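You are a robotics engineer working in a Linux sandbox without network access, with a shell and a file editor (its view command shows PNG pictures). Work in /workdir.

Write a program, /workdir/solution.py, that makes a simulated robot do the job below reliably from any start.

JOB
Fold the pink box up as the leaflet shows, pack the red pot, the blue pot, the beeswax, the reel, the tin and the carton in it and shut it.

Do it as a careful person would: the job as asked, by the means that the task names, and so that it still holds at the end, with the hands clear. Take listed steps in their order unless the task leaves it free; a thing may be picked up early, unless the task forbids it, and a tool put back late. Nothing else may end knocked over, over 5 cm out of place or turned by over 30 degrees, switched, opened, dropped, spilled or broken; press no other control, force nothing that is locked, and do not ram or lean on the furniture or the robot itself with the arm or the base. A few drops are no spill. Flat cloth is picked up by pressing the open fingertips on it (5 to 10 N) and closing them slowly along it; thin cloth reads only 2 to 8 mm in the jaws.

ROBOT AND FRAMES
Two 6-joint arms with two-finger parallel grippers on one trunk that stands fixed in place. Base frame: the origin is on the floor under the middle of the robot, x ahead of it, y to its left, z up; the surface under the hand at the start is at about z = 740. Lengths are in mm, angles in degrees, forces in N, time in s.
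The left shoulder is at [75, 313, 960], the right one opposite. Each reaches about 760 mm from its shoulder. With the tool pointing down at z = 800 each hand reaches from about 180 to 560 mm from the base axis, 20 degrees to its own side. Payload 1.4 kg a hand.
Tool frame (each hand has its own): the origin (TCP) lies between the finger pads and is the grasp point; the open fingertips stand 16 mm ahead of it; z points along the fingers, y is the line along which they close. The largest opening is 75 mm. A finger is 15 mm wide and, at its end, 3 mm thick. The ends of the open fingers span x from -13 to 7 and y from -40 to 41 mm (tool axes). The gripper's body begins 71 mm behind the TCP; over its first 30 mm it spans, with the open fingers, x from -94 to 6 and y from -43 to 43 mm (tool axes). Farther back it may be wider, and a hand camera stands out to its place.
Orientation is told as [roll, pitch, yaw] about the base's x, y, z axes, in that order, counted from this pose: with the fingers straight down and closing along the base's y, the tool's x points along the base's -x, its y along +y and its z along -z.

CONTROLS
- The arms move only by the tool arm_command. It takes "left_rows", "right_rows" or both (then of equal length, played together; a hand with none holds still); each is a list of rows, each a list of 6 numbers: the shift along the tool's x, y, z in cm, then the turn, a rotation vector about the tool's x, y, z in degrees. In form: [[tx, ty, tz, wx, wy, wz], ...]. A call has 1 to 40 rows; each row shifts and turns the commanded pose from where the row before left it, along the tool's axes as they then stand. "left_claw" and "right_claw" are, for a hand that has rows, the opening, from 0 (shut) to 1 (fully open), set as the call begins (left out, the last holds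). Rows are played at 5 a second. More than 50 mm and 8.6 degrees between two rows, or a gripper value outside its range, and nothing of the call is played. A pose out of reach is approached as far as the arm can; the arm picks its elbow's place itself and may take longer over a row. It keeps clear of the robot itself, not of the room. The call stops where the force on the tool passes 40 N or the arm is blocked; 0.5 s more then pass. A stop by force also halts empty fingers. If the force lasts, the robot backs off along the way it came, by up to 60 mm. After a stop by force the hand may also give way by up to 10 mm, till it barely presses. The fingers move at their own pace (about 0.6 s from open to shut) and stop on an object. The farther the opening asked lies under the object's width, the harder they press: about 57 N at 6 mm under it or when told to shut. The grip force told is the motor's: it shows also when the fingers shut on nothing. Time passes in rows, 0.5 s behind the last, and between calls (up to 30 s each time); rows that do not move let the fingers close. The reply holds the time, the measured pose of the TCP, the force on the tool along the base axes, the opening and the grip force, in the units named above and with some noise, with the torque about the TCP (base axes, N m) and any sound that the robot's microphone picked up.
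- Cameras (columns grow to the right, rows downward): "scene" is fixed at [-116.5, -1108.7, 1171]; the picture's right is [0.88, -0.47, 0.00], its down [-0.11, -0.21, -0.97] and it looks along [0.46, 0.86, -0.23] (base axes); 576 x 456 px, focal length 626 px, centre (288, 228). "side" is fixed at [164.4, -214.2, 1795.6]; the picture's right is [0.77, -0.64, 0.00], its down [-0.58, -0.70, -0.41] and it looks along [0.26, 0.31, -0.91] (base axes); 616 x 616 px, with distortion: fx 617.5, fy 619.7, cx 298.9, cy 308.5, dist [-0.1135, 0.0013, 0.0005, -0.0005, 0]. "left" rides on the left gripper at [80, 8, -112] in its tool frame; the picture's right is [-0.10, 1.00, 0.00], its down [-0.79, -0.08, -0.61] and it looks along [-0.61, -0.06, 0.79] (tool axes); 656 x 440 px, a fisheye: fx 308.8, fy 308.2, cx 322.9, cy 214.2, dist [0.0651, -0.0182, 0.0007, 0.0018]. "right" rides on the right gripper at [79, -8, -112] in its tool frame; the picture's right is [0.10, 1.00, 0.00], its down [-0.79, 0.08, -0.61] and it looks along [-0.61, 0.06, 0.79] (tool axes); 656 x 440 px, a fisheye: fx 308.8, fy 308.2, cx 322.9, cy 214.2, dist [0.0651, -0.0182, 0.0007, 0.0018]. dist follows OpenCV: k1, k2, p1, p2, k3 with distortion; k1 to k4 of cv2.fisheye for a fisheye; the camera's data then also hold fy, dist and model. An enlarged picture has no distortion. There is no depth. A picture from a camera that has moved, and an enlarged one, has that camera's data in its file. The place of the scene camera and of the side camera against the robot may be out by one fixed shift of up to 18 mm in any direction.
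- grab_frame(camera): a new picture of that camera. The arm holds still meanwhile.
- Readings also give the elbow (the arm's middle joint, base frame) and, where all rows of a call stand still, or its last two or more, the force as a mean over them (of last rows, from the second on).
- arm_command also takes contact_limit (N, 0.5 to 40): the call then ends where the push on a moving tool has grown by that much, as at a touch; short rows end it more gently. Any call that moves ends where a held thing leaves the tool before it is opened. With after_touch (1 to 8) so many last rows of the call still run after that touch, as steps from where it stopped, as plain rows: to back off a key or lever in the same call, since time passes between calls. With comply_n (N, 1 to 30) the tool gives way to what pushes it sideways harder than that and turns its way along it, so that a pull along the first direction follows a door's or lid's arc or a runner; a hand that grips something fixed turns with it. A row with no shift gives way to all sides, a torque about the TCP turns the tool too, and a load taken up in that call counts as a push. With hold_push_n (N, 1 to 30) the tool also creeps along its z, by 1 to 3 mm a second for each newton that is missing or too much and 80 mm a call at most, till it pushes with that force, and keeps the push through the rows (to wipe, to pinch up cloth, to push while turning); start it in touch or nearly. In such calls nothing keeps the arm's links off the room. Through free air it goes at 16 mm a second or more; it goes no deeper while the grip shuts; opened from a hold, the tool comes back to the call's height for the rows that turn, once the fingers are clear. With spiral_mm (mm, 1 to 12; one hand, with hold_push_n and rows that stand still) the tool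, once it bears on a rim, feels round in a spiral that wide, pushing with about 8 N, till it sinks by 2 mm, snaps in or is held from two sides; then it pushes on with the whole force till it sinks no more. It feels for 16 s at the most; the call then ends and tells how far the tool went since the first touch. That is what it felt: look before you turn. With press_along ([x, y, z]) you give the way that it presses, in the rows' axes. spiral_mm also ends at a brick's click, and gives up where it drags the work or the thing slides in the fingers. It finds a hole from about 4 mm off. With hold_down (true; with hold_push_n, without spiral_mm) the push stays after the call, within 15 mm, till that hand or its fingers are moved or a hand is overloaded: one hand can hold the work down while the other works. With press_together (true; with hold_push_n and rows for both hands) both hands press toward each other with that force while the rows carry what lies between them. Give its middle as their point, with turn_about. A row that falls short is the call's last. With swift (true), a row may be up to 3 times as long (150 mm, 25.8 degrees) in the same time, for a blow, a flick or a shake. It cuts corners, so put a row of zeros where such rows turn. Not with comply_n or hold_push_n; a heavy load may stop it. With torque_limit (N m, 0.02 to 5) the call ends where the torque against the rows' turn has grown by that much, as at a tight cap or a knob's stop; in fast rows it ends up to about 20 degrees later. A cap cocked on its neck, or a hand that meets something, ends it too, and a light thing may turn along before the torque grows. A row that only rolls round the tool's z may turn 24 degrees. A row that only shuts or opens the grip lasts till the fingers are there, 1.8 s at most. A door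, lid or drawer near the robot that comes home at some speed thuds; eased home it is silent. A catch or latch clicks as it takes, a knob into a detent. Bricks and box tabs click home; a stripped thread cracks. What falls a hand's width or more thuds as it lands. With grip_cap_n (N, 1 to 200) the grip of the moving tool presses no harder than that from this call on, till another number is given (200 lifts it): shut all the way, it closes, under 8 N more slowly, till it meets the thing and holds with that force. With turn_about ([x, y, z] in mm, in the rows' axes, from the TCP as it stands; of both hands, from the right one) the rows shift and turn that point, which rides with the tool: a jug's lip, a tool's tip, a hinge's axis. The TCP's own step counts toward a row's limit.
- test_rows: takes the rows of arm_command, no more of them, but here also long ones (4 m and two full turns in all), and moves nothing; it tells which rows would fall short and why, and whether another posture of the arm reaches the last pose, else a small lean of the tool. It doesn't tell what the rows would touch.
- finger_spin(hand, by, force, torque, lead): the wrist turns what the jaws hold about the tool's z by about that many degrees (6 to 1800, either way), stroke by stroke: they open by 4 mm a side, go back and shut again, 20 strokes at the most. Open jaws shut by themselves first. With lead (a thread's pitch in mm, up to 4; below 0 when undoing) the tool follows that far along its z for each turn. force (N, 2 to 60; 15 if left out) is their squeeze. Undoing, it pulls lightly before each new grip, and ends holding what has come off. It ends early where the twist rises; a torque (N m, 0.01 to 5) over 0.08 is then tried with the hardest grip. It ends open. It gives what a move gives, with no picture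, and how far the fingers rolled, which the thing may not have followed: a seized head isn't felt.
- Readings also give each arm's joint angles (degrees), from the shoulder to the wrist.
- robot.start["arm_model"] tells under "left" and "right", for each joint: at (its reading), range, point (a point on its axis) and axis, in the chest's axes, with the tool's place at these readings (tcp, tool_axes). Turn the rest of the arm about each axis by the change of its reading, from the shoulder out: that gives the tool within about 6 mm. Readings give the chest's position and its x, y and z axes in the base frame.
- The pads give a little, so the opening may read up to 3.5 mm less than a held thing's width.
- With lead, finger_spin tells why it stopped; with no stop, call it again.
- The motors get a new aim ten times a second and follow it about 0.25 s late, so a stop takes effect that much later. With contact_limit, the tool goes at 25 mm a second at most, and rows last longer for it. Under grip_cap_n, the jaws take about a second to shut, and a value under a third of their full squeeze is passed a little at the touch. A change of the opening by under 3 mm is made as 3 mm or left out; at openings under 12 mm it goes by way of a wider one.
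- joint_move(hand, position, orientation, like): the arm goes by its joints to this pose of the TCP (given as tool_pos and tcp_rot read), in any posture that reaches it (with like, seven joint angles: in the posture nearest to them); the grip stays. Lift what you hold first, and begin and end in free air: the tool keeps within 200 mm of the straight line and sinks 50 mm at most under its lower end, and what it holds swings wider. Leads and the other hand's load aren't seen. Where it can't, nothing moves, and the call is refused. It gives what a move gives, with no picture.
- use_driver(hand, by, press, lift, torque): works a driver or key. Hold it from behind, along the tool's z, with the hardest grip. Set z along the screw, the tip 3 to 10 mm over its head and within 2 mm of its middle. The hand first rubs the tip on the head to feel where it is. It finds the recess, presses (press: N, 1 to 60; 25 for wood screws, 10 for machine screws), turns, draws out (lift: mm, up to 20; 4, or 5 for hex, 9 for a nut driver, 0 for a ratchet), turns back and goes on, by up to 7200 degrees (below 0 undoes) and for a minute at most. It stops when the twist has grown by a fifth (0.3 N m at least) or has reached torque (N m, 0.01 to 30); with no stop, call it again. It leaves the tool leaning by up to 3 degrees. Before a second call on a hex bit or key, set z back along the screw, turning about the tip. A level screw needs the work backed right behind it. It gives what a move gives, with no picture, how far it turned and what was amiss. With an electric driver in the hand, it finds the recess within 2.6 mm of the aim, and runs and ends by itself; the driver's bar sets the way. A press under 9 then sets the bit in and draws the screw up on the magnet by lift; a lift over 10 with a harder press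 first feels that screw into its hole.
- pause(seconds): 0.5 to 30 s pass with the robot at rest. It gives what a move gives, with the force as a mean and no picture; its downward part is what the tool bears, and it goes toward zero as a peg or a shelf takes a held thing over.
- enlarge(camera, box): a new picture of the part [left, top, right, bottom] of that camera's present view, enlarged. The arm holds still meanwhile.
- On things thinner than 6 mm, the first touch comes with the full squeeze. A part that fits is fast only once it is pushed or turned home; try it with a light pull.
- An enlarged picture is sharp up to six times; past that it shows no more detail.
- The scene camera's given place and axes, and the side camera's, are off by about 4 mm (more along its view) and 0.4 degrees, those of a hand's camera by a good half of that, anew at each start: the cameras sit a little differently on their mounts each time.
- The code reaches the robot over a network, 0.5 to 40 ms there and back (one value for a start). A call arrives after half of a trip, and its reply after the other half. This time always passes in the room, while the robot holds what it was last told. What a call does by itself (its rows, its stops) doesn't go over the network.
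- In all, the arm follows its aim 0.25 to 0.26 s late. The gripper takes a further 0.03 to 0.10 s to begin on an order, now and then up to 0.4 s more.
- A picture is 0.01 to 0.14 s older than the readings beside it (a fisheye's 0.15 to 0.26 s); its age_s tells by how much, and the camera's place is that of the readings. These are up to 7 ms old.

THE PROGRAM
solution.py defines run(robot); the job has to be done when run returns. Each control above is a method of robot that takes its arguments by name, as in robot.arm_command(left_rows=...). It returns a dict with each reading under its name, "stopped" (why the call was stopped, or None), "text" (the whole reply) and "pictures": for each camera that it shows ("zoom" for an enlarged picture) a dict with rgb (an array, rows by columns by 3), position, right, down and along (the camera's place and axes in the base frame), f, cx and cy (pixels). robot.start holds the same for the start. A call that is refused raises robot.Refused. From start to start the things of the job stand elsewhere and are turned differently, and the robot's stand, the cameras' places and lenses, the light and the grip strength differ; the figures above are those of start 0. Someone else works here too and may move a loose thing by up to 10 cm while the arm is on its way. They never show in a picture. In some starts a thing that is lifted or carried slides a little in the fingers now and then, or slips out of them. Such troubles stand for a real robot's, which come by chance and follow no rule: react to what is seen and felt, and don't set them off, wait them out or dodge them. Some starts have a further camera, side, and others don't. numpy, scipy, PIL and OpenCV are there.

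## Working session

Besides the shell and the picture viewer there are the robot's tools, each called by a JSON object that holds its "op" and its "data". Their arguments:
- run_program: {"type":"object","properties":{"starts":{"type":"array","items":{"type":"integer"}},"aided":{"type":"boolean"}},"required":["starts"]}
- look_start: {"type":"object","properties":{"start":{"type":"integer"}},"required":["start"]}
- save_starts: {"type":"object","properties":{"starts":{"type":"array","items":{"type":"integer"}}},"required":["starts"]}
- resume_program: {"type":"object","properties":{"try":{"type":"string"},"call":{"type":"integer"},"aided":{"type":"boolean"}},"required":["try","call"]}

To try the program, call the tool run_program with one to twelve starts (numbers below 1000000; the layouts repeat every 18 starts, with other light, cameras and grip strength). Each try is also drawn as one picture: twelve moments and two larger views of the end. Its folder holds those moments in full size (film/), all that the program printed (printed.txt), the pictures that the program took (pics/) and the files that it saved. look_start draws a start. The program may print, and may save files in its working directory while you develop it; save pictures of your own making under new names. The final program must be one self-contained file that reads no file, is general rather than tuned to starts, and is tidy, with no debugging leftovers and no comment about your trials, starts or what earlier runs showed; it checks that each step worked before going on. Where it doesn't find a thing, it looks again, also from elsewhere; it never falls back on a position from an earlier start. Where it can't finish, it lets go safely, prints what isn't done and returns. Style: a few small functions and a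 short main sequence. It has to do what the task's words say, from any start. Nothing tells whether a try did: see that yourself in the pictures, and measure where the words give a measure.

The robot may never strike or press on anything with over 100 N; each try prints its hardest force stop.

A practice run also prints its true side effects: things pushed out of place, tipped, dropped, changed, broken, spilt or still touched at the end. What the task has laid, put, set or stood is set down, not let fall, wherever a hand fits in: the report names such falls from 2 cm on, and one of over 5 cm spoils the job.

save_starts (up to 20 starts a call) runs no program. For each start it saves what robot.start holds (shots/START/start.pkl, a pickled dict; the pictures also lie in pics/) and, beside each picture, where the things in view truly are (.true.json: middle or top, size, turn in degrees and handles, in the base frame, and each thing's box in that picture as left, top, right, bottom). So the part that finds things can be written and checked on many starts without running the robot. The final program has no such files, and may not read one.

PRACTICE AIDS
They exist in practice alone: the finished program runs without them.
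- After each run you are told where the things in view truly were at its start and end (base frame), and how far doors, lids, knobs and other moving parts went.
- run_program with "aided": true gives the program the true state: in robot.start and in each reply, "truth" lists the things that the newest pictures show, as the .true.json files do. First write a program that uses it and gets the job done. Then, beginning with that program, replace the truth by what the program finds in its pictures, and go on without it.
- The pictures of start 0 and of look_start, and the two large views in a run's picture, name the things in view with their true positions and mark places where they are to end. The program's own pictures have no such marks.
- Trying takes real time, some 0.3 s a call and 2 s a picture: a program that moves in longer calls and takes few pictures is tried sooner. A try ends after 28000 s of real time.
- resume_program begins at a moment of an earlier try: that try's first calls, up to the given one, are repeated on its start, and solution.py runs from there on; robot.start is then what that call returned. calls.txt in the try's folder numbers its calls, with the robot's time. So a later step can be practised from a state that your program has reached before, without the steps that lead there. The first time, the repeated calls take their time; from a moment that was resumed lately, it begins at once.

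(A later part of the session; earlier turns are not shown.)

```bash
cd /workdir && cat dev/f_sk.py
```

```text
# Moves about the box

def named(kind, s):
    return kind + '+-'[int(s < 0)]


def other(h):
    return HANDS[h == 'left']


def own(bot, h):
    """The box's axis that points to this hand's side."""
    return V if h == bot.back else -V


def near(bot):
    """The box's axis that points to the robot."""
    return -U * np.sign(bot.box[0, 0])


def finger(bot, tip, line, up, camera, half=0.0, force=(0, 0, 0)):
    """A waypoint in the box's frame: the fingertip `half` along the closing line lies at tip and exerts force."""
    R = bot.box[:3, :3]
    F = R @ np.asarray(force, float)
    return bot.box @ tool_at(tip - line * half, line, up, camera), np.r_[F, np.cross(R @ line * half, F)]


def claw(h, opening):
    return {} if opening is None else {h + '_claw': float(np.clip(opening / 75, 0, 1))}


def move(bot, h, way, opening=None, **options):
    return bot.go(**{h: way}, **claw(h, opening), **options)


def reach(bot, h, way, opening=None, **options):
    """Bring the hand to a waypoint through free air."""
    for _ in range(2):
        there = bot.swing(**{h: way[0] if isinstance(way, tuple) else way}, **claw(h, opening), grip_cap_n=200, **options)
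        bot.anchor(h)
        if there:
            return


def reaches(bot, h, T, margin=6):
    return bot.arms[h].posture(T, margin) is not None


def track(bot, h, way, most=5):
    """Follow waypoints against a resistance that is only roughly known, making up for the lag as it shows."""
    arm, more = bot.arms[h], np.zeros(6)
    for T, push in way:
        move(bot, h, (T, push + more), step=8)
        report(bot, f'  track {rnd(bot.box[:3, :3].T @ (push + more)[:3])}', bot.box, [h])
        more[:3] += 0.7 * (arm.load - (push + more)[:3])
        more *= min(1, most / (np.linalg.norm(more) + 1e-6))


def hold(bot, h, v, lean=30, press=20, u=0, arc=()):
    """Pin the box to the table with the shut fingertips, which come down by way of the arc's points."""
    def at(z, f=0, v=v):
        return finger(bot, np.array([u, v, z]), V, turned(UP, own(bot, h), lean), near(bot), 0, -f * UP)

    above = [at(z, 0, v) for _, v, z in arc] or [at(100)]
    reach(bot, h, above[0], 0)
    move(bot, h, above[1:] + [at(15), at(9), at(5), at(2), at(3, press)], step=20, hold=1)
    bot.held = h, at(3, press)[1]
    report(bot, 'hold', bot.box, [h])


def let_go(bot, h):
    bot.held = None
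    move(bot, h, [pose([0, 0, z]) @ bot.arms[h].now for z in (3, 100)], step=25)
    park(bot, h)


def park(bot, h):
    T = pose([270, 400 * bot.arms[h].side, 930], DOWN)
    if gap(bot.arms[h].goal, T)[0] > 10:
        reach(bot, h, T)


def look(bot, h, v, groups, side=None, height=95):
    """Look at the box from over the place v along it, and note its pose and the angles of the creases named."""
    lean, side = (18, own(bot, h)) if side is None else (8, side)
    names = [n for group in groups for n in group.split()]
    for z in (height, height / 2 + 122):
        reach(bot, h, finger(bot, np.array([0, v, z]) + (lean < 10) * 0.4 * (z - 95) * side, np.cross(UP, side), turned(UP, side, lean), side), 75, hold=2)
        view, eye = View(bot.picture(h)), bot.arms[h].eye()
        keep(bot, 'look', h, view.pic, names=names, groups=groups, hulls=[g.hull(5) for g in bot.goods])
        for hull in [g.hull(5) for g in bot.goods] + ([apply(bot.box, TRAY)] if v > 200 else []):
            view.hide(apply(inv(eye), hull))
        C, angles, wrong = rough_fit(view, inv(bot.box) @ eye, bot.angles, [group.split() for group in groups])
        if wrong < 0.08 + 0.06 * (angles['lid'] > 45):
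            C, bot.angles = fine_fit(view, C, angles, names)
            B = eye @ inv(C)
            bot.box = flat_pose(*B[:2, 3], bearing(B[:, 0]))
            told(bot, names, wrong)
            return view.pic, eye
        print('   look failed', keep.n, round(wrong, 3))
    raise Failed('the box does not look as it should')


def drag(bot, goal):
    """Slide the blank under two fingertips, which go further than it has to because they creep on it."""
    start, ways, far = bot.box, {}, {}
    end = pose(blend(start, goal, 1.2)[:3, 3], blend(start, goal, 1.35)[:3, :3])
    for h, v in ((bot.front, -20), (bot.back, 225)):
        spot = np.array([0, v, CARD]) + near(bot) * np.clip(apply(blend(start, goal, 0.4), [0, v, 0])[0] - 345, -40, 40)
        home = max(((bot.arms[h].points[0] - apply(B, spot)) * [1, 1, 0] for B in (start, end)), key=np.linalg.norm)
        up, side = turned(UP, unit(home), np.clip(np.linalg.norm(home) / 4 - 105, 0, 35)), heading(115 * bot.arms[h].side)
        ways[h] = [tool_at(apply(blend(start, end, t), spot), np.cross(up, side), up, side) for t in np.linspace(0, 1, 4 + int(gap(start, end)[0] / 30))]
        far[h] = gap(ways[h][0], ways[h][-1])[0]
    press = {h: (4 + 6 * far[h] / max(far.values())) * UP for h in HANDS}
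    bot.swing(**{h: pose(60 * UP) @ way[0] for h, way in ways.items()}, left_claw=0, right_claw=0)
    bot.go(**{h: [pose(10 * UP) @ way[0], way[0], (way[0], -press[h])] for h, way in ways.items()}, step=12)
    pull = {h: 0.25 * press[h][2] * unit(way[1][:3, 3] - way[0][:3, 3]) for h, way in ways.items()}
    for i in [*range(1, len(ways[h]))] + [-1] * 6:
        bot.go(**{h: (way[i], pull[h] - press[h]) for h, way in ways.items()}, step=12)
        report(bot, f'drag {rnd(pull["left"]*10)} {rnd(pull["right"]*10)}', goal)
        lag = {h: (apply(way[i], TIP * UP) - apply(bot.arms[h].now, TIP * UP)) * [1, 1, 0] for h, way in ways.items()}
        if i < 0 and max(map(np.linalg.norm, lag.values())) < 4:
            break
        pull = {h: pull[h] + 0.13 * lag[h] for h in HANDS}
        pull = {h: f * min(1, press[h][2] / np.linalg.norm(f)) for h, f in pull.items()}
    bot.go(**{h: [(way[-1], -press[h]), way[-1], pose(80 * UP) @ way[-1]] for h, way in ways.items()})
    bot.box = goal


# Folding

class Crease:
    """The crease of a panel that lies on the table, in the box's frame, and how the hand h works on it."""

    def __init__(self, name, h, point, out, width, camera, roll, tilts=(0, 0)):
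        self.name, self.point, self.out, self.width = name, np.array([*point, 0.0]), out, width
        self.h, self.camera, self.roll, self.tilts = h, camera, roll, tilts


def pry(bot, c, press=20):
    """One finger stands inside the crease, the other presses the panel's edge and lifts it."""
    arm, angle = bot.arms[c.h], bot.angles[c.name]
    inside = 7 + angle / 4
    span = inside + c.width * cos(angle)

    def at(w, roll, f=press, lift=0, share=0):
        line, tilt = turned(c.out, UP, roll), np.interp(roll, (20, 48), c.tilts)
        foot = c.point - inside * c.out + (CARD + lift + 4 * sin(tilt)) * UP
        return finger(bot, foot + share * w * line, line, turned(turned(UP, -c.out, roll), c.camera, tilt), c.camera, (share - 0.5) * w, -f * UP)

    wide = min(75, span + 10)
    reach(bot, c.h, at(wide, 8, 0, 70), wide)
    move(bot, c.h, [at(wide, -3.5, 0, z) for z in (45, 12, 7, 3, 0, -3)] + [at(wide, -3.5, 8, -1, 0.4)], step=15)
    report(bot, 'landed', bot.box, [c.h])
    move(bot, c.h, at(span - 2, -3.5, 8, -1, 0.4), span - 2, hold=1)
    report(bot, 'closed', bot.box, [c.h])
    move(bot, c.h, at(span - 2, -3.5, press, 0, 0.25))
    move(bot, c.h, at(span - 3, -3.5, press, 0, 0.25), 0, hold=3, grip_cap_n=14)
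    report(bot, 'pry', bot.box, [c.h])
    for roll in np.arange(1, 4) * c.roll / 3:
        move(bot, c.h, at(arm.opening - 1, roll), turn=2.5)
        report(bot, f'rolled {roll:.0f}', bot.box, [c.h])
        if arm.opening < c.width / 2:
            break
    move(bot, c.h, at(arm.opening, roll / 3, 10), turn=5)
    move(bot, c.h, at(0.5 * (arm.opening + wide), roll / 3, 8), wide, grip_cap_n=200)
    move(bot, c.h, [at(wide, roll / 6, 3), at(wide, 0, 0, 10), at(wide, 2, 0, 45), at(wide, 8, 0, 70)])


def sweep(bot, c, peak, press):
    """Bring a panel that stands off the table up and over with one finger, and press its crease."""
    angle, r = bot.angles[c.name], c.width - 9

    def at(x, z, f=(0, 0)):
        tilt = np.interp(x / c.width, (0.55, 0.85), (0, 4 + 2 * c.out @ near(bot)))
        line, up = turned(c.out, -UP, tilt), turned(turned(UP, c.out, tilt), c.camera, 10)
        return finger(bot, c.point + x * c.out + z * UP, line, up, c.camera, 37.5, f[0] * c.out + f[1] * UP)

    def on(t, f):
        if t < 90:
            return at(c.width * cos(t) + 1.5 * sin(t), max(3, c.width * sin(t) - 9), (-f, 0))
        return at(r * cos(t) + 1.5 * sin(t), 1.5 + r * sin(t) - 1.5 * cos(t), (-f * sin(t), f * cos(t)))

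    x = c.width * cos(angle) + 13
    reach(bot, c.h, at(x, 75), 75)
    move(bot, c.h, [at(x, max(3, c.width * sin(angle) - 12)), on(angle, 0), on(angle, 1)], step=15)
    report(bot, 'at', bot.box, [c.h])
    track(bot, c.h, [on(t, min(1.5 + t / 38, (t - angle) / 8)) for t in (35, 55, 75, 95, 112, 126, 138) if angle + 5 < t <= peak])
    if not press:
        return move(bot, c.h, [on(90, 0), on(70, 0), on(40, 0), at(45, 80)], step=15)
    move(bot, c.h, (on(peak, 0)[0], at(0, 0, (-0.15 * press, -press))[1]), hold=1)
    report(bot, f'f={press}', bot.box, [c.h])
    move(bot, c.h, [on(peak - 10, 3), on(125, 1), on(105, 0), at(6, c.width), at(12, 80)], step=15)


def crease(bot, c, check, goal, peak, press, ajar=12):
    """Pry a panel up till it is ajar, and fold it over till it rests at goal or beyond."""
    for _ in range(8):
        if bot.angles[c.name] >= goal:
            return
        if bot.angles[c.name] < ajar:
            pry(bot, c)
        else:
            sweep(bot, c, peak, press)
            peak, press = min(peak + 4, 165), min(press + 4, 24) * (press > 0)
        check()
    raise Failed(f'the {c.name} does not stay folded')


def fold_sides(bot):
    """Stand both side walls up."""
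    h = bot.front
    check = lambda: look(bot, h, -90, ['side+', 'side-', 'fear+', 'fear-'])
    hold(bot, bot.back, 62, u=15 * near(bot)[0])
    check()
    for s in -near(bot)[0] * np.array([1, -1]):
        c = Crease(named('side', s), h, (76.5 * s, -45), s * U, 48, -V, 42, (0, 22) if s == near(bot)[0] else (10, 5))
        crease(bot, c, check, 87, 152, 22)
    let_go(bot, bot.back)


def on_ear(bot, name, spot, up, camera, angle, lift=0):
    """The tool's pose with the fingers on both faces of an ear, given on the flat blank."""
    T = panel_poses({'side+': 92, 'side-': 92, name: angle})[name]
    R = T[:3, :3]
    return bot.box @ tool_at(apply(T, [*spot, CARD / 2]) + lift * R @ up, R[:, 2], R @ up, R @ camera)


def turn_ear(bot, h, kind, s):
    """Take an ear by its faces and turn it in as far as the wrist goes."""
    name, d = named(kind, s), own(bot, h)
    angle, ways = bot.angles[name], []
    for camera in (d, -d):
        at = lambda t, lift=0, camera=camera: on_ear(bot, name, (s * 107, d[1] * 120), s * U, camera, t, lift)
        span = [t for t in np.linspace(angle, 145, 25) if reaches(bot, h, at(t)) and reaches(bot, h, at(t, 45))]
        if span and span[0] < angle + 32:
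            ways.append((span[np.argmax(np.diff(span + [999]) > 12)], span[0], at))
    if not ways:
        raise Failed(f'the {name} is out of reach')
    peak, first, at = max(ways, key=lambda way: way[0])
    rest = 0.6 * (peak - 20)
    askew = lambda lift: pose(at(angle, lift)[:3, 3], at(first)[:3, :3])
    reach(bot, h, askew(45), 30 + (first - angle) / 4)
    move(bot, h, [askew(0), at(first)], step=15)
    move(bot, h, at(first), 0, hold=3)
    report(bot, f'pinched {name} {angle:.0f} {first:.0f} {peak:.0f}', bot.box, [h])
    move(bot, h, [at(t) for a, b in ((first, peak), (peak, rest)) for t in [*np.linspace(a, b, int(abs(b - a) / 6) + 2), b]])
    move(bot, h, at(rest), 24, hold=1)
    move(bot, h, at(rest, 45), step=15)


def set_ear(bot, h, kind, s):
    """Lead an ear on with one finger, then squeeze it against its side wall so that it stays square."""
    d, wide = own(bot, h), 56
    def at(angle, z=31, f=0):
        along, out = turned(d, -s * U, angle), turned(s * U, d, angle)
        tip = 76.5 * s * U + 78.6 * d + 41 * along + np.interp(angle, (90, 135), (7, 3)) * out + z * UP
        return finger(bot, tip, s * U, turned(UP, d, 25), d, -wide / 2, -f * out)
    angle = bot.angles[named(kind, s)]
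    reach(bot, h, at(angle - 22, 85), wide)
    move(bot, h, [at(angle - 22), at(angle)] + [at(t, f=1.2) for t in range(90, 136, 15)], step=12, hold=1)
    report(bot, 'led', bot.box, [h])
    move(bot, h, at(135), 0, hold=5)
    report(bot, 'squeezed', bot.box, [h])
    move(bot, h, at(135), wide, hold=2)
    move(bot, h, [at(t) for t in (120, 105, 90, 75)] + [at(75, 85)], step=15)


def fold_ears(bot, h, kind):
    """Turn in both ears at this hand's end of the box."""
    d, ears = own(bot, h)[1], [kind + '+', kind + '-']
    park(bot, h)
    hold(bot, other(h), -d * 112)
    for _ in range(6):
        look(bot, h, d * 75, ['side+', 'side-', *ears])
        if min(bot.angles[n] for n in ears) >= 84:
            park(bot, h)
            let_go(bot, other(h))
            return
        for s, name in zip((1, -1), ears):
            if bot.angles[name] < 84:
                (turn_ear if bot.angles[name] < 55 else set_ear)(bot, h, kind, s)
    raise Failed('the ears do not stay turned in')


def raise_front(bot, h, camera):
    """Slide the lower finger under the front and stand the front wall up."""
    def at(x, z, f=(0, 0), lean=50):
        return finger(bot, np.array([0, -81.5 - x, z]), turned(V, UP, lean), turned(UP, -V, lean), camera, -37.5, [0, f[0], f[1]])
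    reach(bot, h, at(116, 60, lean=45), 75)
    move(bot, h, [at(114, 6), at(112, 1, (0, -5)), at(101, 1, (2, -5)), at(90, 1, (2, -4))], step=10, hold=1)
    report(bot, 'edge', bot.box, [h])
    for w in (at(84, 25, (1, 1)), at(60, 35, (1, 1)), at(32, 37, (1.5, 1.5), 45), at(10, 40, (3, 1), 45)):
        move(bot, h, w, step=8)
        report(bot, 'front', bot.box, [h])
    move(bot, h, [at(35, 45, lean=45), at(125, 60, lean=45)], step=12)
    report(bot, 'front rest', bot.box, [h])


def roll_front(bot, h, camera):
    """With one finger behind the front wall, press the inner wall down with the other."""
    def at(a, b, f=(0, 0)):
        A, B = (np.array([0, -81.5 + p[0], p[1]]) for p in (a, b))
        line = unit(A - B)
        return finger(bot, (A + B) / 2, line, np.cross(U, line), camera, 0, [0, *f]), np.linalg.norm(A - B)

    def on(front, total, r=35):
        T = panel_poses({'front': front, 'roll': total})['inner']
        return apply(T, [0, -135.5 - r, 0])[1:] + [81.5, 0]

    front, total = bot.angles['front'], bot.angles['roll']
    pair = lambda a, f=(0, 0): at(a, a - [39, 39], f)[0]
    wall = lambda a: np.array([-1.5 - 20 * cos(a), 20])
    if total < 80:
        first = on(front, total)
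        reach(bot, h, pair(first + [-45, 20]), 55)
        move(bot, h, [pair(first - [30, 0]), pair(first)], step=15)
        steps = ((65, total + 8, (0.5, 0)), (83, total + 18, (1.5, -0.5)), (83, 45, (1, -2)), (80, 70, (0, -4)))
        move(bot, h, [pair(on(a, t), f) for a, t, f in steps], step=8)
        report(bot, 'up', bot.box, [h])
    else:
        (T, _), w = at(on(front, total, 37) + [6, 8], wall(front) - [8, 0])
        reach(bot, h, T @ pose(-70 * UP), w)
        move(bot, h, T, step=15)
    for a, t in ((82, 90), (82, 105), (84, 120), (86, 135), (88, 150)):
        if t > min(total, 140):
            way, w = at(on(a, t, 37), wall(a), (-1.5, -5))
            move(bot, h, way, w, turn=4, hold=1)
            report(bot, f'roll {t} w={w:.0f}', bot.box, [h])
    move(bot, h, at((20, 16), (-1.5, 16), (0, -2))[0], 21, hold=1)
    report(bot, 'low', bot.box, [h])


def lock_front(bot, h, camera, clicks):
    """Squeeze the two walls together, and stroke the inner one down with a light grip till its tabs click home."""
    at = lambda z, f=0, v=-78.5: finger(bot, np.array([0, v, z]), V, UP, camera, 0, -f * UP)
    high = at(30, -1, -77.5)
    for cap in (7, 9, 6, 12):
        for _ in range(3):
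            move(bot, h, high, 19, grip_cap_n=200)
            move(bot, h, high, 0, hold=3)
            report(bot, 'squeeze', bot.box, [h])
            move(bot, h, high, 0, hold=3, grip_cap_n=cap - 3)
            report(bot, 'eased', bot.box, [h])
            if bot.reply[h + '_grip_force'] < 20:
                break
        move(bot, h, [at(27, 8), at(12, 2 * cap + 2)], 0, step=4, hold=2, grip_cap_n=cap)
        report(bot, 'stroke', bot.box, [h])
        move(bot, h, at(14))
        if bot.clicks >= clicks:
            break
    move(bot, h, at(14, 0, -74), 30, hold=2, grip_cap_n=200)
    report(bot, 'open', bot.box, [h])
    move(bot, h, at(75, 0, -74), step=15)


def seat_front(bot, h):
    """Press on the top of the rolled wall till its tabs are home."""
    on = lambda z, f=0: finger(bot, np.array([0, -75, z]), U, UP, -V, 0, -f * UP)
    reach(bot, h, on(75), 60)
    move(bot, h, [on(58), on(53), on(48), on(48, 22)], hold=2, step=10)
    report(bot, 'seated', bot.box, [h])
    move(bot, h, [on(52), on(90)])


def fold_front(bot):
    """Stand the front wall up, roll it over the ears and lock its tabs in the slots."""
    h, clicks, roll = bot.front, bot.clicks + 2, 29
    hold(bot, bot.back, 34, 20, u=16 * near(bot)[0])
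    raised = False
    for _ in range(12):
        look(bot, h, -120, ['front roll'], near(bot))
        front, total = bot.angles['front'], bot.angles['front'] + bot.angles['roll']
        if front > 80 and (bot.clicks >= clicks or total > 260):
            bot.angles['roll'] = 180.0
            park(bot, h)
            let_go(bot, bot.back)
            return
        if front > 30:
            checkpoint(bot, 'raised')
            roll_front(bot, h, near(bot))
            lock_front(bot, h, near(bot), clicks)
            if bot.clicks > clicks - 2:
                seat_front(bot, h)
        elif total > 25 or total > 6 and not raised:
            raise_front(bot, h, near(bot))
            raised = True
        else:
            pry(bot, Crease('roll', h, (0, -129.5), -V, 53.2, near(bot), roll), 18)
            roll, raised = min(roll + 3, 35), False
    raise Failed('the front wall is not locked')
```

```bash
cd /workdir && cat dev/c4_goods.py dev/h_pack.py
```

```text
# The things to pack, and how they are found in a picture

class Good:
    """A thing to pack: half its length and width, its height, its colour, its place in the box and where it lies."""

    def __init__(self, name, half, height, colour, place):
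        self.name, self.half, self.height, self.colour, self.place = name, np.array(half, float), height, colour, place
        self.round, self.spot, self.yaw, self.veer = half[0] == half[1], None, 0.0, 0

    def beyond(self, d, yaw):
        """How far the offsets d from its middle lie outside its footprint."""
        if self.round:
            return np.linalg.norm(d, axis=-1) - self.half[0]
        return (np.abs(d @ rotv([0, 0, yaw])[:2, :2]) - self.half).max(-1)

    def hull(self, margin=0.0):
        """Points round its top and its foot."""
        rim = np.array([heading(a)[:2] for a in range(0, 360, 20)])
        rim *= self.half + margin if self.round else 1 / np.abs(rim / (self.half + margin)).max(1)[:, None]
        return np.array([(*p, TABLE + z) for p in self.spot + rim @ rotv([0, 0, self.yaw])[:2, :2].T for z in (9 - margin, self.height + margin)])


def goods():
    return [Good('red pot', (19, 19), 22, (0.84, -0.41, -0.43), (32, 52)),
            Good('blue pot', (19, 19), 22, (-0.36, -0.11, 0.47), (-30, 52)),
            Good('beeswax', (18.7, 18.7), 18, (0.38, 0.1, -0.48), (-32, 11)),
            Good('reel', (23, 23), 20, (0.03, -0.25, 0.22), (24, 9)),
            Good('tin', (17.5, 17.5), 19, None, (37, -32)),
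            Good('carton', (25, 17), 21, (-0.11, 0.32, -0.21), (-24, -28))]


def chroma(rgb):
    mean = rgb.mean(-1, keepdims=True)
    return (rgb - mean) / (mean + 12)


def tint(rgb, colour):
    """How much of this colour each pixel has, from 0 to 1."""
    c, k = chroma(rgb), np.array(colour, np.float32)
    along = c @ k / (k @ k)
    across = np.linalg.norm(c - along[..., None] * k, axis=-1) / np.linalg.norm(k)
    return np.clip(2.2 * (along - across) - 0.6, 0, 1)


def mean_over(image, weights):
    return cv2.filter2D(image, -1, (weights / np.abs(weights).sum()).astype(np.float32), borderType=cv2.BORDER_CONSTANT)


def rim_score(rgb, d, cell, radii):
    """How well the picture's edges run along circles of these radii."""
    r = np.linalg.norm(d, axis=2)
    slope = np.gradient(cv2.GaussianBlur(np.log(rgb.mean(2) + 10), (0, 0), 1.2 / cell), cell)
    slope, out = slope[0] + 1j * slope[1], (d[..., 0] + 1j * d[..., 1]) / (r + 1e-9)
    line, rims = slope**2 / (np.abs(slope)**2 + 0.006**2), np.any([np.abs(r - radius) < 1.3 for radius in radii], 0)
    return mean_over(line.real, rims * (out**2).real) + mean_over(line.imag, rims * (out**2).imag)


def tin_score(top, foot, d, cell):
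    """The tin has no colour, a pale label and round edges."""
    r, light = np.linalg.norm(d, axis=2), np.log(top.mean(2) + 10)
    other = np.max([tint(top, goods()[3].colour), pink(top), np.linalg.norm(chroma(top), axis=2) > 0.45, top.max(2) < 62], 0).astype(np.float32)
    dull = np.clip(mean_over(light, np.abs(r - 21) < 7) - mean_over(light, np.abs(r - 8.5) < 3), -0.06, 0.3)
    return 0.6 * rim_score(top, d, cell, (12.7, 17.5)) + 0.2 * rim_score(foot, d, cell, [17.5]) - 2 * dull - 4 * mean_over(other, r < 18)


def slant(C, X):
    """How much further the camera is from these points than above them."""
    return np.linalg.norm(X - C[:3, 3], axis=-1) / (C[2, 3] - X[..., 2])


def likeness(good, pic, C, centre, half, cell, floor):
    """Places round centre, how much the picture looks like the thing standing at each, and its turn there."""
    n = int(39 / cell)
    (X, top), (_, foot) = (overhead(pic, C, centre, half + n * cell, cell, floor + z) for z in (good.height, 2))
    d = cell * (np.indices((2 * n + 1, 2 * n + 1)).transpose(1, 2, 0) - n)
    r, yaws = np.linalg.norm(d, axis=2), np.arange(0, 180, 180 if good.round else 6)
    if good.name == 'tin':
        scores = [tin_score(top, foot, d, cell)]
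    elif good.name == 'reel':
        scores = [mean_over(tint(top, good.colour), r < 12) - 1.6 * mean_over(tint(top, good.colour), np.abs(r - 18) < 4)]
    else:
        face = tint(top, good.colour)
        solid = np.minimum(face, tint(foot, good.colour))
        face, label = (face, 0.4 * mean_over(face, r < 11)) if good.round else ((face + solid) / 2, 0.2)
        scores = [mean_over(face, np.abs(out + 2.7) < 2.3) - mean_over(solid, np.abs(out - 3.5) < 2.5) - label for out in (good.beyond(d, a) for a in yaws)]
    sure = (slant(C, X) < 2.2) & (np.hypot(X[..., 0], np.abs(X[..., 1]) - 300) < 815)
    return [a[n:-n, n:-n] for a in (X, np.max(scores, 0) * sure, yaws[np.argmax(scores, 0)])]


def spot_good(bot, good, views, centre, half, cell, floor=0.0):
    """Note where the views show the thing, trusting the steeper ones more; False if they don't."""
    finds = []
    for pic, C in views:
        X, score, yaw = likeness(good, pic, C, centre, half, cell, TABLE + floor)
        for g in bot.goods:
            if g is not good and g.spot is not None and good.name == 'tin':
                score[np.linalg.norm(X[..., :2] - g.spot, axis=2) < 22] = 0
        i = np.unravel_index(score.argmax(), score.shape)
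        print(f'   {good.name} {score[i]:.2f}', X[i][:2], yaw[i], 'was', good.spot, true_spot(bot, good)) if len(views) == 1 or score[i] > 0.38 else 0
        if score[i] > (0.38 if good.colour else 0.6):
            finds.append((score[i] - 0.25 * slant(C, X[i]), X[i][:2], float(yaw[i])))
    if finds:
        _, good.spot, good.yaw = max(finds, key=lambda find: find[0])
    return bool(finds)


def bare_table(bot, pic, C, cell=4):
    """Places on the table, and how much room round each is free of all but the things to pack."""
    X, rgb = overhead(pic, C, (450, 0), 460, cell)
    slope = np.hypot(*np.gradient(cv2.GaussianBlur(np.log(rgb.mean(2) + 10), (0, 0), 0.8), cell))
    bare = (slope < 0.008) & (rgb.mean(2) > 70) & (np.linalg.norm(chroma(rgb), axis=2) < 0.3)
    for g in bot.goods:
        if g.spot is not None:
            bare |= np.linalg.norm(X[..., :2] - g.spot - 0.04 * (g.spot - C[:2, 3]), axis=2) < g.half[0] + 20
    return X[::3, ::3, :2].reshape(-1, 2), cell * cv2.distanceTransform(bare.astype(np.uint8), cv2.DIST_L2, 5)[::3, ::3].ravel()


# Moving the things

LEANS = (25, 32, 39, 46)  # of a hand that takes a thing; more lean reaches further
CARRY, SLIDE = 74.0, 12.0  # the height of a carried thing, and how far short of its place in the box it comes down
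# Points on the robot's own mounting plate, and on the blank's outline.
PLATE = np.array(list(product((100.0, 130, 160, 190), range(-420, 421, 20), (845, 865, 885))))
OUTLINE = np.array([(*(a + t * (np.array(b) - a)), CARD / 2, i) for i, (_, _, _, outline, _) in enumerate(PANELS.values())
                    for a, b in zip(np.array(outline), outline[1:] + outline[:1]) for t in np.linspace(0, 1, 2 + int(np.linalg.norm(b - a) / 8))])


def outline(bot, box=None):
    return apply(bot.box if box is None else box, place(stack(bot.angles), OUTLINE[:, :3], OUTLINE[:, 3].astype(int)))


def distance(P, Q):
    return np.linalg.norm(np.atleast_2d(P)[:, None, :2] - Q[:, :2], axis=2).min(1)


def in_box(bot, spots):
    """The u and v of spots on the table."""
    return apply(inv(bot.box), np.c_[np.atleast_2d(spots), np.zeros(len(np.atleast_2d(spots)))])[:, :2].T


def boxed(bot, good):
    return np.abs(in_box(bot, good.spot)).max() < 72


def obstacles(bot, good):
    points = np.vstack([PLATE, outline(bot)] + [g.hull() for g in bot.goods if g is not good])
    return points[points[:, 2] > TABLE + 8]


def clearance(points, T, opening):
    """How far the points stay from the hand's fingers, body and camera."""
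    x, y, z = apply(inv(T), points).T
    d = np.minimum(TIP - z, 100)
    hand = np.max([-d, x - 6.5, 0.76 * (-x - 5.5 - 0.85 * d), np.abs(y) - opening / 2 - np.maximum(3 + 0.13 * d, 0.4 * d - 4), -z - 200], 0)
    return min(hand.min(), np.sqrt((x - 86)**2 + (y / 1.3)**2 + (z + 120)**2).min() - 21)


class Clasp:
    """A way to hold a thing: by which hand, where its camera points and how far the hand leans that way."""

    def __init__(self, good, h, toward, lean):
        self.h, self.toward, self.lean = h, toward, lean
        self.width = 2 * good.half[int(abs(cos(toward - good.yaw)) > 0.7)]

    def at(self, spot, lift=0.0, back=0.0, toward=None):
        side = heading(self.toward if toward is None else toward)
        up = turned(UP, side, self.lean)
        tip = np.array([*spot, TABLE + lift + 10]) + up * (back - (7.5 - 5.5 * sin(self.lean)) / cos(self.lean))
        return tool_at(tip, np.cross(UP, side), up, side)

    def fits(self, bot, points, spot, toward, room):
        """Whether the hand gets to the spot and away from it, clear of the points."""
        poses = [self.at(spot, lift, back, toward) for lift, back in ((0, 0), (CARRY, 0), (0, 45), (CARRY, 35))]
        return (np.linalg.norm(spot - bot.arms[self.h].points[0][:2]) < 535 + 200 * sin(self.lean)
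                and all(clearance(points, T, self.width + room) > 3 for T in poses) and all(reaches(bot, self.h, T, 3.5) for T in poses))


def homeward(bot, h, spot):
    return bearing(bot.arms[h].points[0][:2] - spot)


def clasps(bot, good, hands, leans=LEANS, room=20):
    """The ways to take the thing where it lies, the best first."""
    points = obstacles(bot, good)
    for lean in leans:
        for h in sorted(hands, key=lambda h: h != bot.front):
            home = homeward(bot, h, good.spot)
            for toward in sorted(home + np.arange(-75, 76, 15) if good.round else good.yaw + np.arange(0, 360, 90), key=lambda t: -cos(t - home - good.veer)):
                clasp = Clasp(good, h, toward, lean)
                if clasp.fits(bot, points, good.spot, toward, room):
                    yield clasp
                    if good.round:
                        break


def berth(bot, good):
    """The free place in the box that is nearest to the thing's own."""
    places = good.place + np.mgrid[-70:71:2, -100:101:2].reshape(2, -1).T
    spots = apply(bot.box, np.c_[places, np.zeros(len(places))])[:, :2]
    cost = np.linalg.norm(places - good.place, axis=1) + 20 * np.maximum(np.abs(places - [0, 7]) + good.half - [62, 65], 0).sum(1)
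    for g in bot.goods:
        if g is not good and boxed(bot, g):
            cost += 10 * np.maximum(good.half[1] + 5 - g.beyond(spots - SLIDE * bot.box[:2, 1] - g.spot, g.yaw), 0)
    return spots[cost.argmin()]


def into_box(bot, good, room=20):
    """The clasp, spot and heading that take the thing straight to its place in the box, or None."""
    if in_box(bot, good.spot)[1, 0] < 35 or boxed(bot, good):
        for clasp in clasps(bot, good, [bot.front], LEANS[:1], room):
            if clasp.width == 2 * good.half[0]:
                return clasp, berth(bot, good), bearing(-bot.box[:, 1])


def layings(bot, good, barred):
    """Clasps, free spots and headings by which the thing can be moved, the spots near the front of the box first."""
    points, (u, v) = obstacles(bot, good), in_box(bot, bot.spots)
    free = (bot.room > 36) & ~barred & (distance(bot.spots, np.array([g.spot for g in bot.goods if g is not good])) > 72)
    free &= (distance(bot.spots, points) > 44) & ((np.abs(u) > 80) | (np.abs(v - 120) > 210))
    order = [i for i in np.argsort(np.linalg.norm(bot.spots - apply(bot.home, [0, -135, 0])[:2], axis=1)) if free[i]]
    for clasp in clasps(bot, good, bot.hands):
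        for spot in bot.spots[order]:
            for toward in homeward(bot, clasp.h, spot) + np.array([0, 30, -30, 60, -60]):
                if clasp.fits(bot, points, spot, toward, 12):
                    yield clasp, spot, toward


def onto_table(bot, good, barred, handy=False):
    """A way to lay the thing elsewhere, or None; if it is to lie handy, to where it can be packed from."""
    plans, was = [], (good.spot, good.yaw)
    for clasp, spot, toward in islice(layings(bot, good, barred), 400):
        good.spot, good.yaw = spot, good.yaw + toward - clasp.toward
        fine = not handy or into_box(bot, good, 28)
        good.spot, good.yaw = was
        if fine:
            return clasp, spot, toward
        plans += [(clasp, spot, toward)] * bool(np.linalg.norm(spot - good.spot) > 30)
    return plans[0] if plans else None


def survey(bot, wanted):
    """Look over the table from several places till the wanted things are found, the colourless tin last."""
    views, wanted = [], sorted(wanted, key=lambda g: g.colour is None)
    for shift in (0, 90, -90):
        for stance in SURVEYS:
            stand(bot, stance, shift, left_claw=1, right_claw=1)
            views += [(bot.picture(h), arm.eye()) for h, arm in bot.arms.items()]
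            keep(bot, 'survey', 'left', views[-2][0]), keep(bot, 'survey', 'right', views[-1][0])
        while wanted and spot_good(bot, wanted[0], views, (470, 0), 520, 2.5):
            wanted.pop(0)
        if not wanted:
            return views
    raise Failed(f'the {wanted[0].name} is not to be seen')


def sight_good(bot, good, clasp):
    """Look at the thing from over it; True if it lies where it was thought to."""
    h, arm, spot, yaw = clasp.h, bot.arms[clasp.h], good.spot, good.yaw
    park(bot, other(h))
    for lift, back in ((90, 35), (55, 35), (40, 110)):
        T = clasp.at(spot, lift, back)
        if reaches(bot, h, T, 3.5):
            reach(bot, h, T, 75, hold=1)
            views = [(bot.picture(h), arm.eye())]
            keep(bot, 'item', h, views[0][0], name=good.name)
            if spot_good(bot, good, views, spot, 130, 1.5, CARD * boxed(bot, good)):
                return np.linalg.norm(good.spot - spot) < 12 and (good.round or abs(sin(good.yaw - yaw)) < 0.2)
    survey(bot, [good])
    return False


def ferry(bot, h, T):
    """Waypoints to a pose as the joints lead there, but never lower than both ends."""
    arm = bot.arms[h]
    way = [arm.true(q) for q in np.linspace(arm.aim, arm.posture(arm.eased(T)), 9)]
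    level = min(apply(way[i], TIP * UP)[2] for i in (0, -1))
    return [pose(max(0, level - apply(P, TIP * UP)[2]) * UP) @ P for P in way[1:]]


def carry(bot, good, clasp, goal, toward, floor):
    """Set the thing down at goal, or back where it lay if that is blocked; True if it stayed in the fingers."""
    h, arm, origin = clasp.h, bot.arms[clasp.h], (good.spot, clasp.toward, CARD * boxed(bot, good))
    holding = lambda: abs(arm.opening + 1 - clasp.width) < 6
    at = lambda z, back=0: clasp.at(spot, level + z, back, way)
    spot, way, level = origin
    move(bot, h, at(10, 45), clasp.width + 20, step=25)
    if move(bot, h, [at(0, 25), at(0)], step=12, hold=1) and gap(arm.now, at(0))[0] < 8:
        move(bot, h, at(0), 0, hold=5, grip_cap_n=25)
        bot.carrier = h
    report(bot, f'took {good.name} {h} {clasp.toward:.0f} {clasp.lean}', bot.box, [h])
    via = [clasp.at(apply(bot.box, [0, -10, 0])[:2], CARRY, 0, toward)] * bool(floor)
    for place in ((goal, toward, floor), origin):
        up = at(CARRY - level)
        spot, way, level = place
        short = pose(-SLIDE * bot.box[:3, 1] * bool(level))
        for leg, step in (([up], 20), (via, 25), ([short @ at(CARRY - level)], 25), ([short @ at(12), short @ at(3), at(0)], 8)):
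            if holding() and leg:
                move(bot, h, ferry(bot, h, leg[0]) if step > 20 else leg, step=step, hold=1)
                good.spot = apply(arm.now @ inv(clasp.at((0, 0), level)), TABLE * UP)[:2]
        if not holding() or gap(arm.now, at(0))[0] < 15:
            break
    done, bot.carrier = holding(), None
    report(bot, f'down {done}', bot.box, [h])
    move(bot, h, arm.goal, max(arm.opening, clasp.width) + 9, hold=2, grip_cap_n=200)
    move(bot, h, [at(CARRY, back) for back in (0, 35)] if done else pose([0, 0, max(0, TABLE + 90 - arm.goal[2, 3])]) @ arm.goal, step=20)
    good.yaw += way - clasp.toward
    return done


def draw_in(bot, good):
    """Hook a finger over a thing that can't be taken where it lies, and draw it toward the nearer arm."""
    far, h = min((np.linalg.norm(good.spot - bot.arms[h].points[0][:2]), h) for h in bot.hands)
    clasp, home = Clasp(good, h, homeward(bot, h, good.spot), LEANS[-1]), heading(homeward(bot, h, good.spot))
    up, side = turned(UP, home, np.interp(far, (520, 680), (25, 62))), np.cross(home, UP) * bot.arms[h].side

    def at(s, z, f=0):
        return tool_at(np.array([*good.spot, TABLE + good.height + z]) + (s - good.half[0]) * home, np.cross(up, side), up, side), f * (0.5 * home * (s > 0) - UP)

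    if sight_good(bot, good, clasp):
        move(bot, h, at(40, 45), 0, step=20)
        move(bot, h, [at(-8, 14), at(-8, 0), at(-8, -3, 3), at(2, -3, 3), at(24, -3, 3), at(24, 6), at(55, 45)], step=10)
        report(bot, 'drawn', bot.box, [h])
        good.spot = good.spot + 28 * home[:2]
        sight_good(bot, good, clasp)


def shift(bot, good, plan, floor=0.0):
    """Carry out a plan, unless a close look shows that the thing lies elsewhere."""
    if plan is None:
        return draw_in(bot, good)
    clasp, goal, toward = plan
    yaw = good.yaw
    if sight_good(bot, good, clasp):
        clasp.toward += 0 if good.round else (good.yaw - yaw + 90) % 180 - 90
        if clasp.fits(bot, obstacles(bot, good), good.spot, clasp.toward, 14) and not carry(bot, good, clasp, goal, toward, floor):
            good.veer = -50 if good.veer > 0 else 50
            sight_good(bot, good, clasp)


def in_the_way(bot, spots, reach):
    """Whether things at these spots would meet the blank as it is slid home, or the hands as they fold it there."""
    u, v = apply(inv(bot.home), np.c_[spots, np.zeros(len(spots))]).T[:2]
    hit = np.any([(np.abs(u) < w + reach) & (v > a - reach) & (v < b + reach) for w, a, b in ((150, -150, 150), (135, 0, 290), (100, -300, 385))], 0)
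    gaps = [distance(spots, outline(bot, blend(bot.box, bot.home, t))) for t in np.linspace(0, 1, 13)]
    return hit | (np.min(gaps, 0) < np.minimum(reach + 15, gaps[0] - 3))


def clear_table(bot):
    """Lay the things that are in the way of the folding elsewhere."""
    barred = in_the_way(bot, bot.spots, 30) | (distance(bot.spots, outline(bot)) < 45)
    for _ in range(16):
        stray = [g for g in bot.goods if in_the_way(bot, g.spot[None], g.half[0])[0]]
        if not stray:
            return
        plans = ((g, onto_table(bot, g, barred)) for g in stray)
        shift(bot, *next((p for p in plans if p[1]), (stray[0], None)))
    raise Failed('the table is not clear for folding')


def gather(bot):
    """Lay the things where the hand at the box's front gets at them once the lid stands."""
    u, v = in_box(bot, bot.spots)
    bot.room[(u * near(bot)[0] < 70) & (np.abs(u) < 125) & (np.abs(v + 15) < 165)] = 99
    for _ in range(20):
        far = [g for g in bot.goods if not into_box(bot, g)]
        if not far:
            return
        plans = ((g, onto_table(bot, g, v > 30, True)) for g in far)
        shift(bot, *next((p for p in plans if p[1]), (far[0], None)))
        park(bot, bot.back)
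        look(bot, bot.front, -20, [])
    raise Failed('the things are not within reach of the box')


def pack(bot, good):
    """Put the thing in the box, and look whether it stands there in its place."""
    for attempt in range(8):
        plan = into_box(bot, good)
        if plan:
            shift(bot, good, plan, CARD)
        elif not boxed(bot, good):
            shift(bot, good, onto_table(bot, good, in_box(bot, bot.spots)[1] > 20, True))
        view = look(bot, bot.front, -20, ['back lid'])
        if boxed(bot, good) and not spot_good(bot, good, [view], good.spot, 60, 1.5, CARD):
            sight_good(bot, good, Clasp(good, bot.front, bearing(-bot.box[:, 1]), LEANS[0]))
        neat = np.linalg.norm(good.spot - berth(bot, good)) < 8 and (good.round or abs(sin(good.yaw - bearing(bot.box[:, 0]))) < 0.25)
        if boxed(bot, good) and (neat or attempt > 2 or not into_box(bot, good)):
            return
    raise Failed(f'the {good.name} is not in the box')
```

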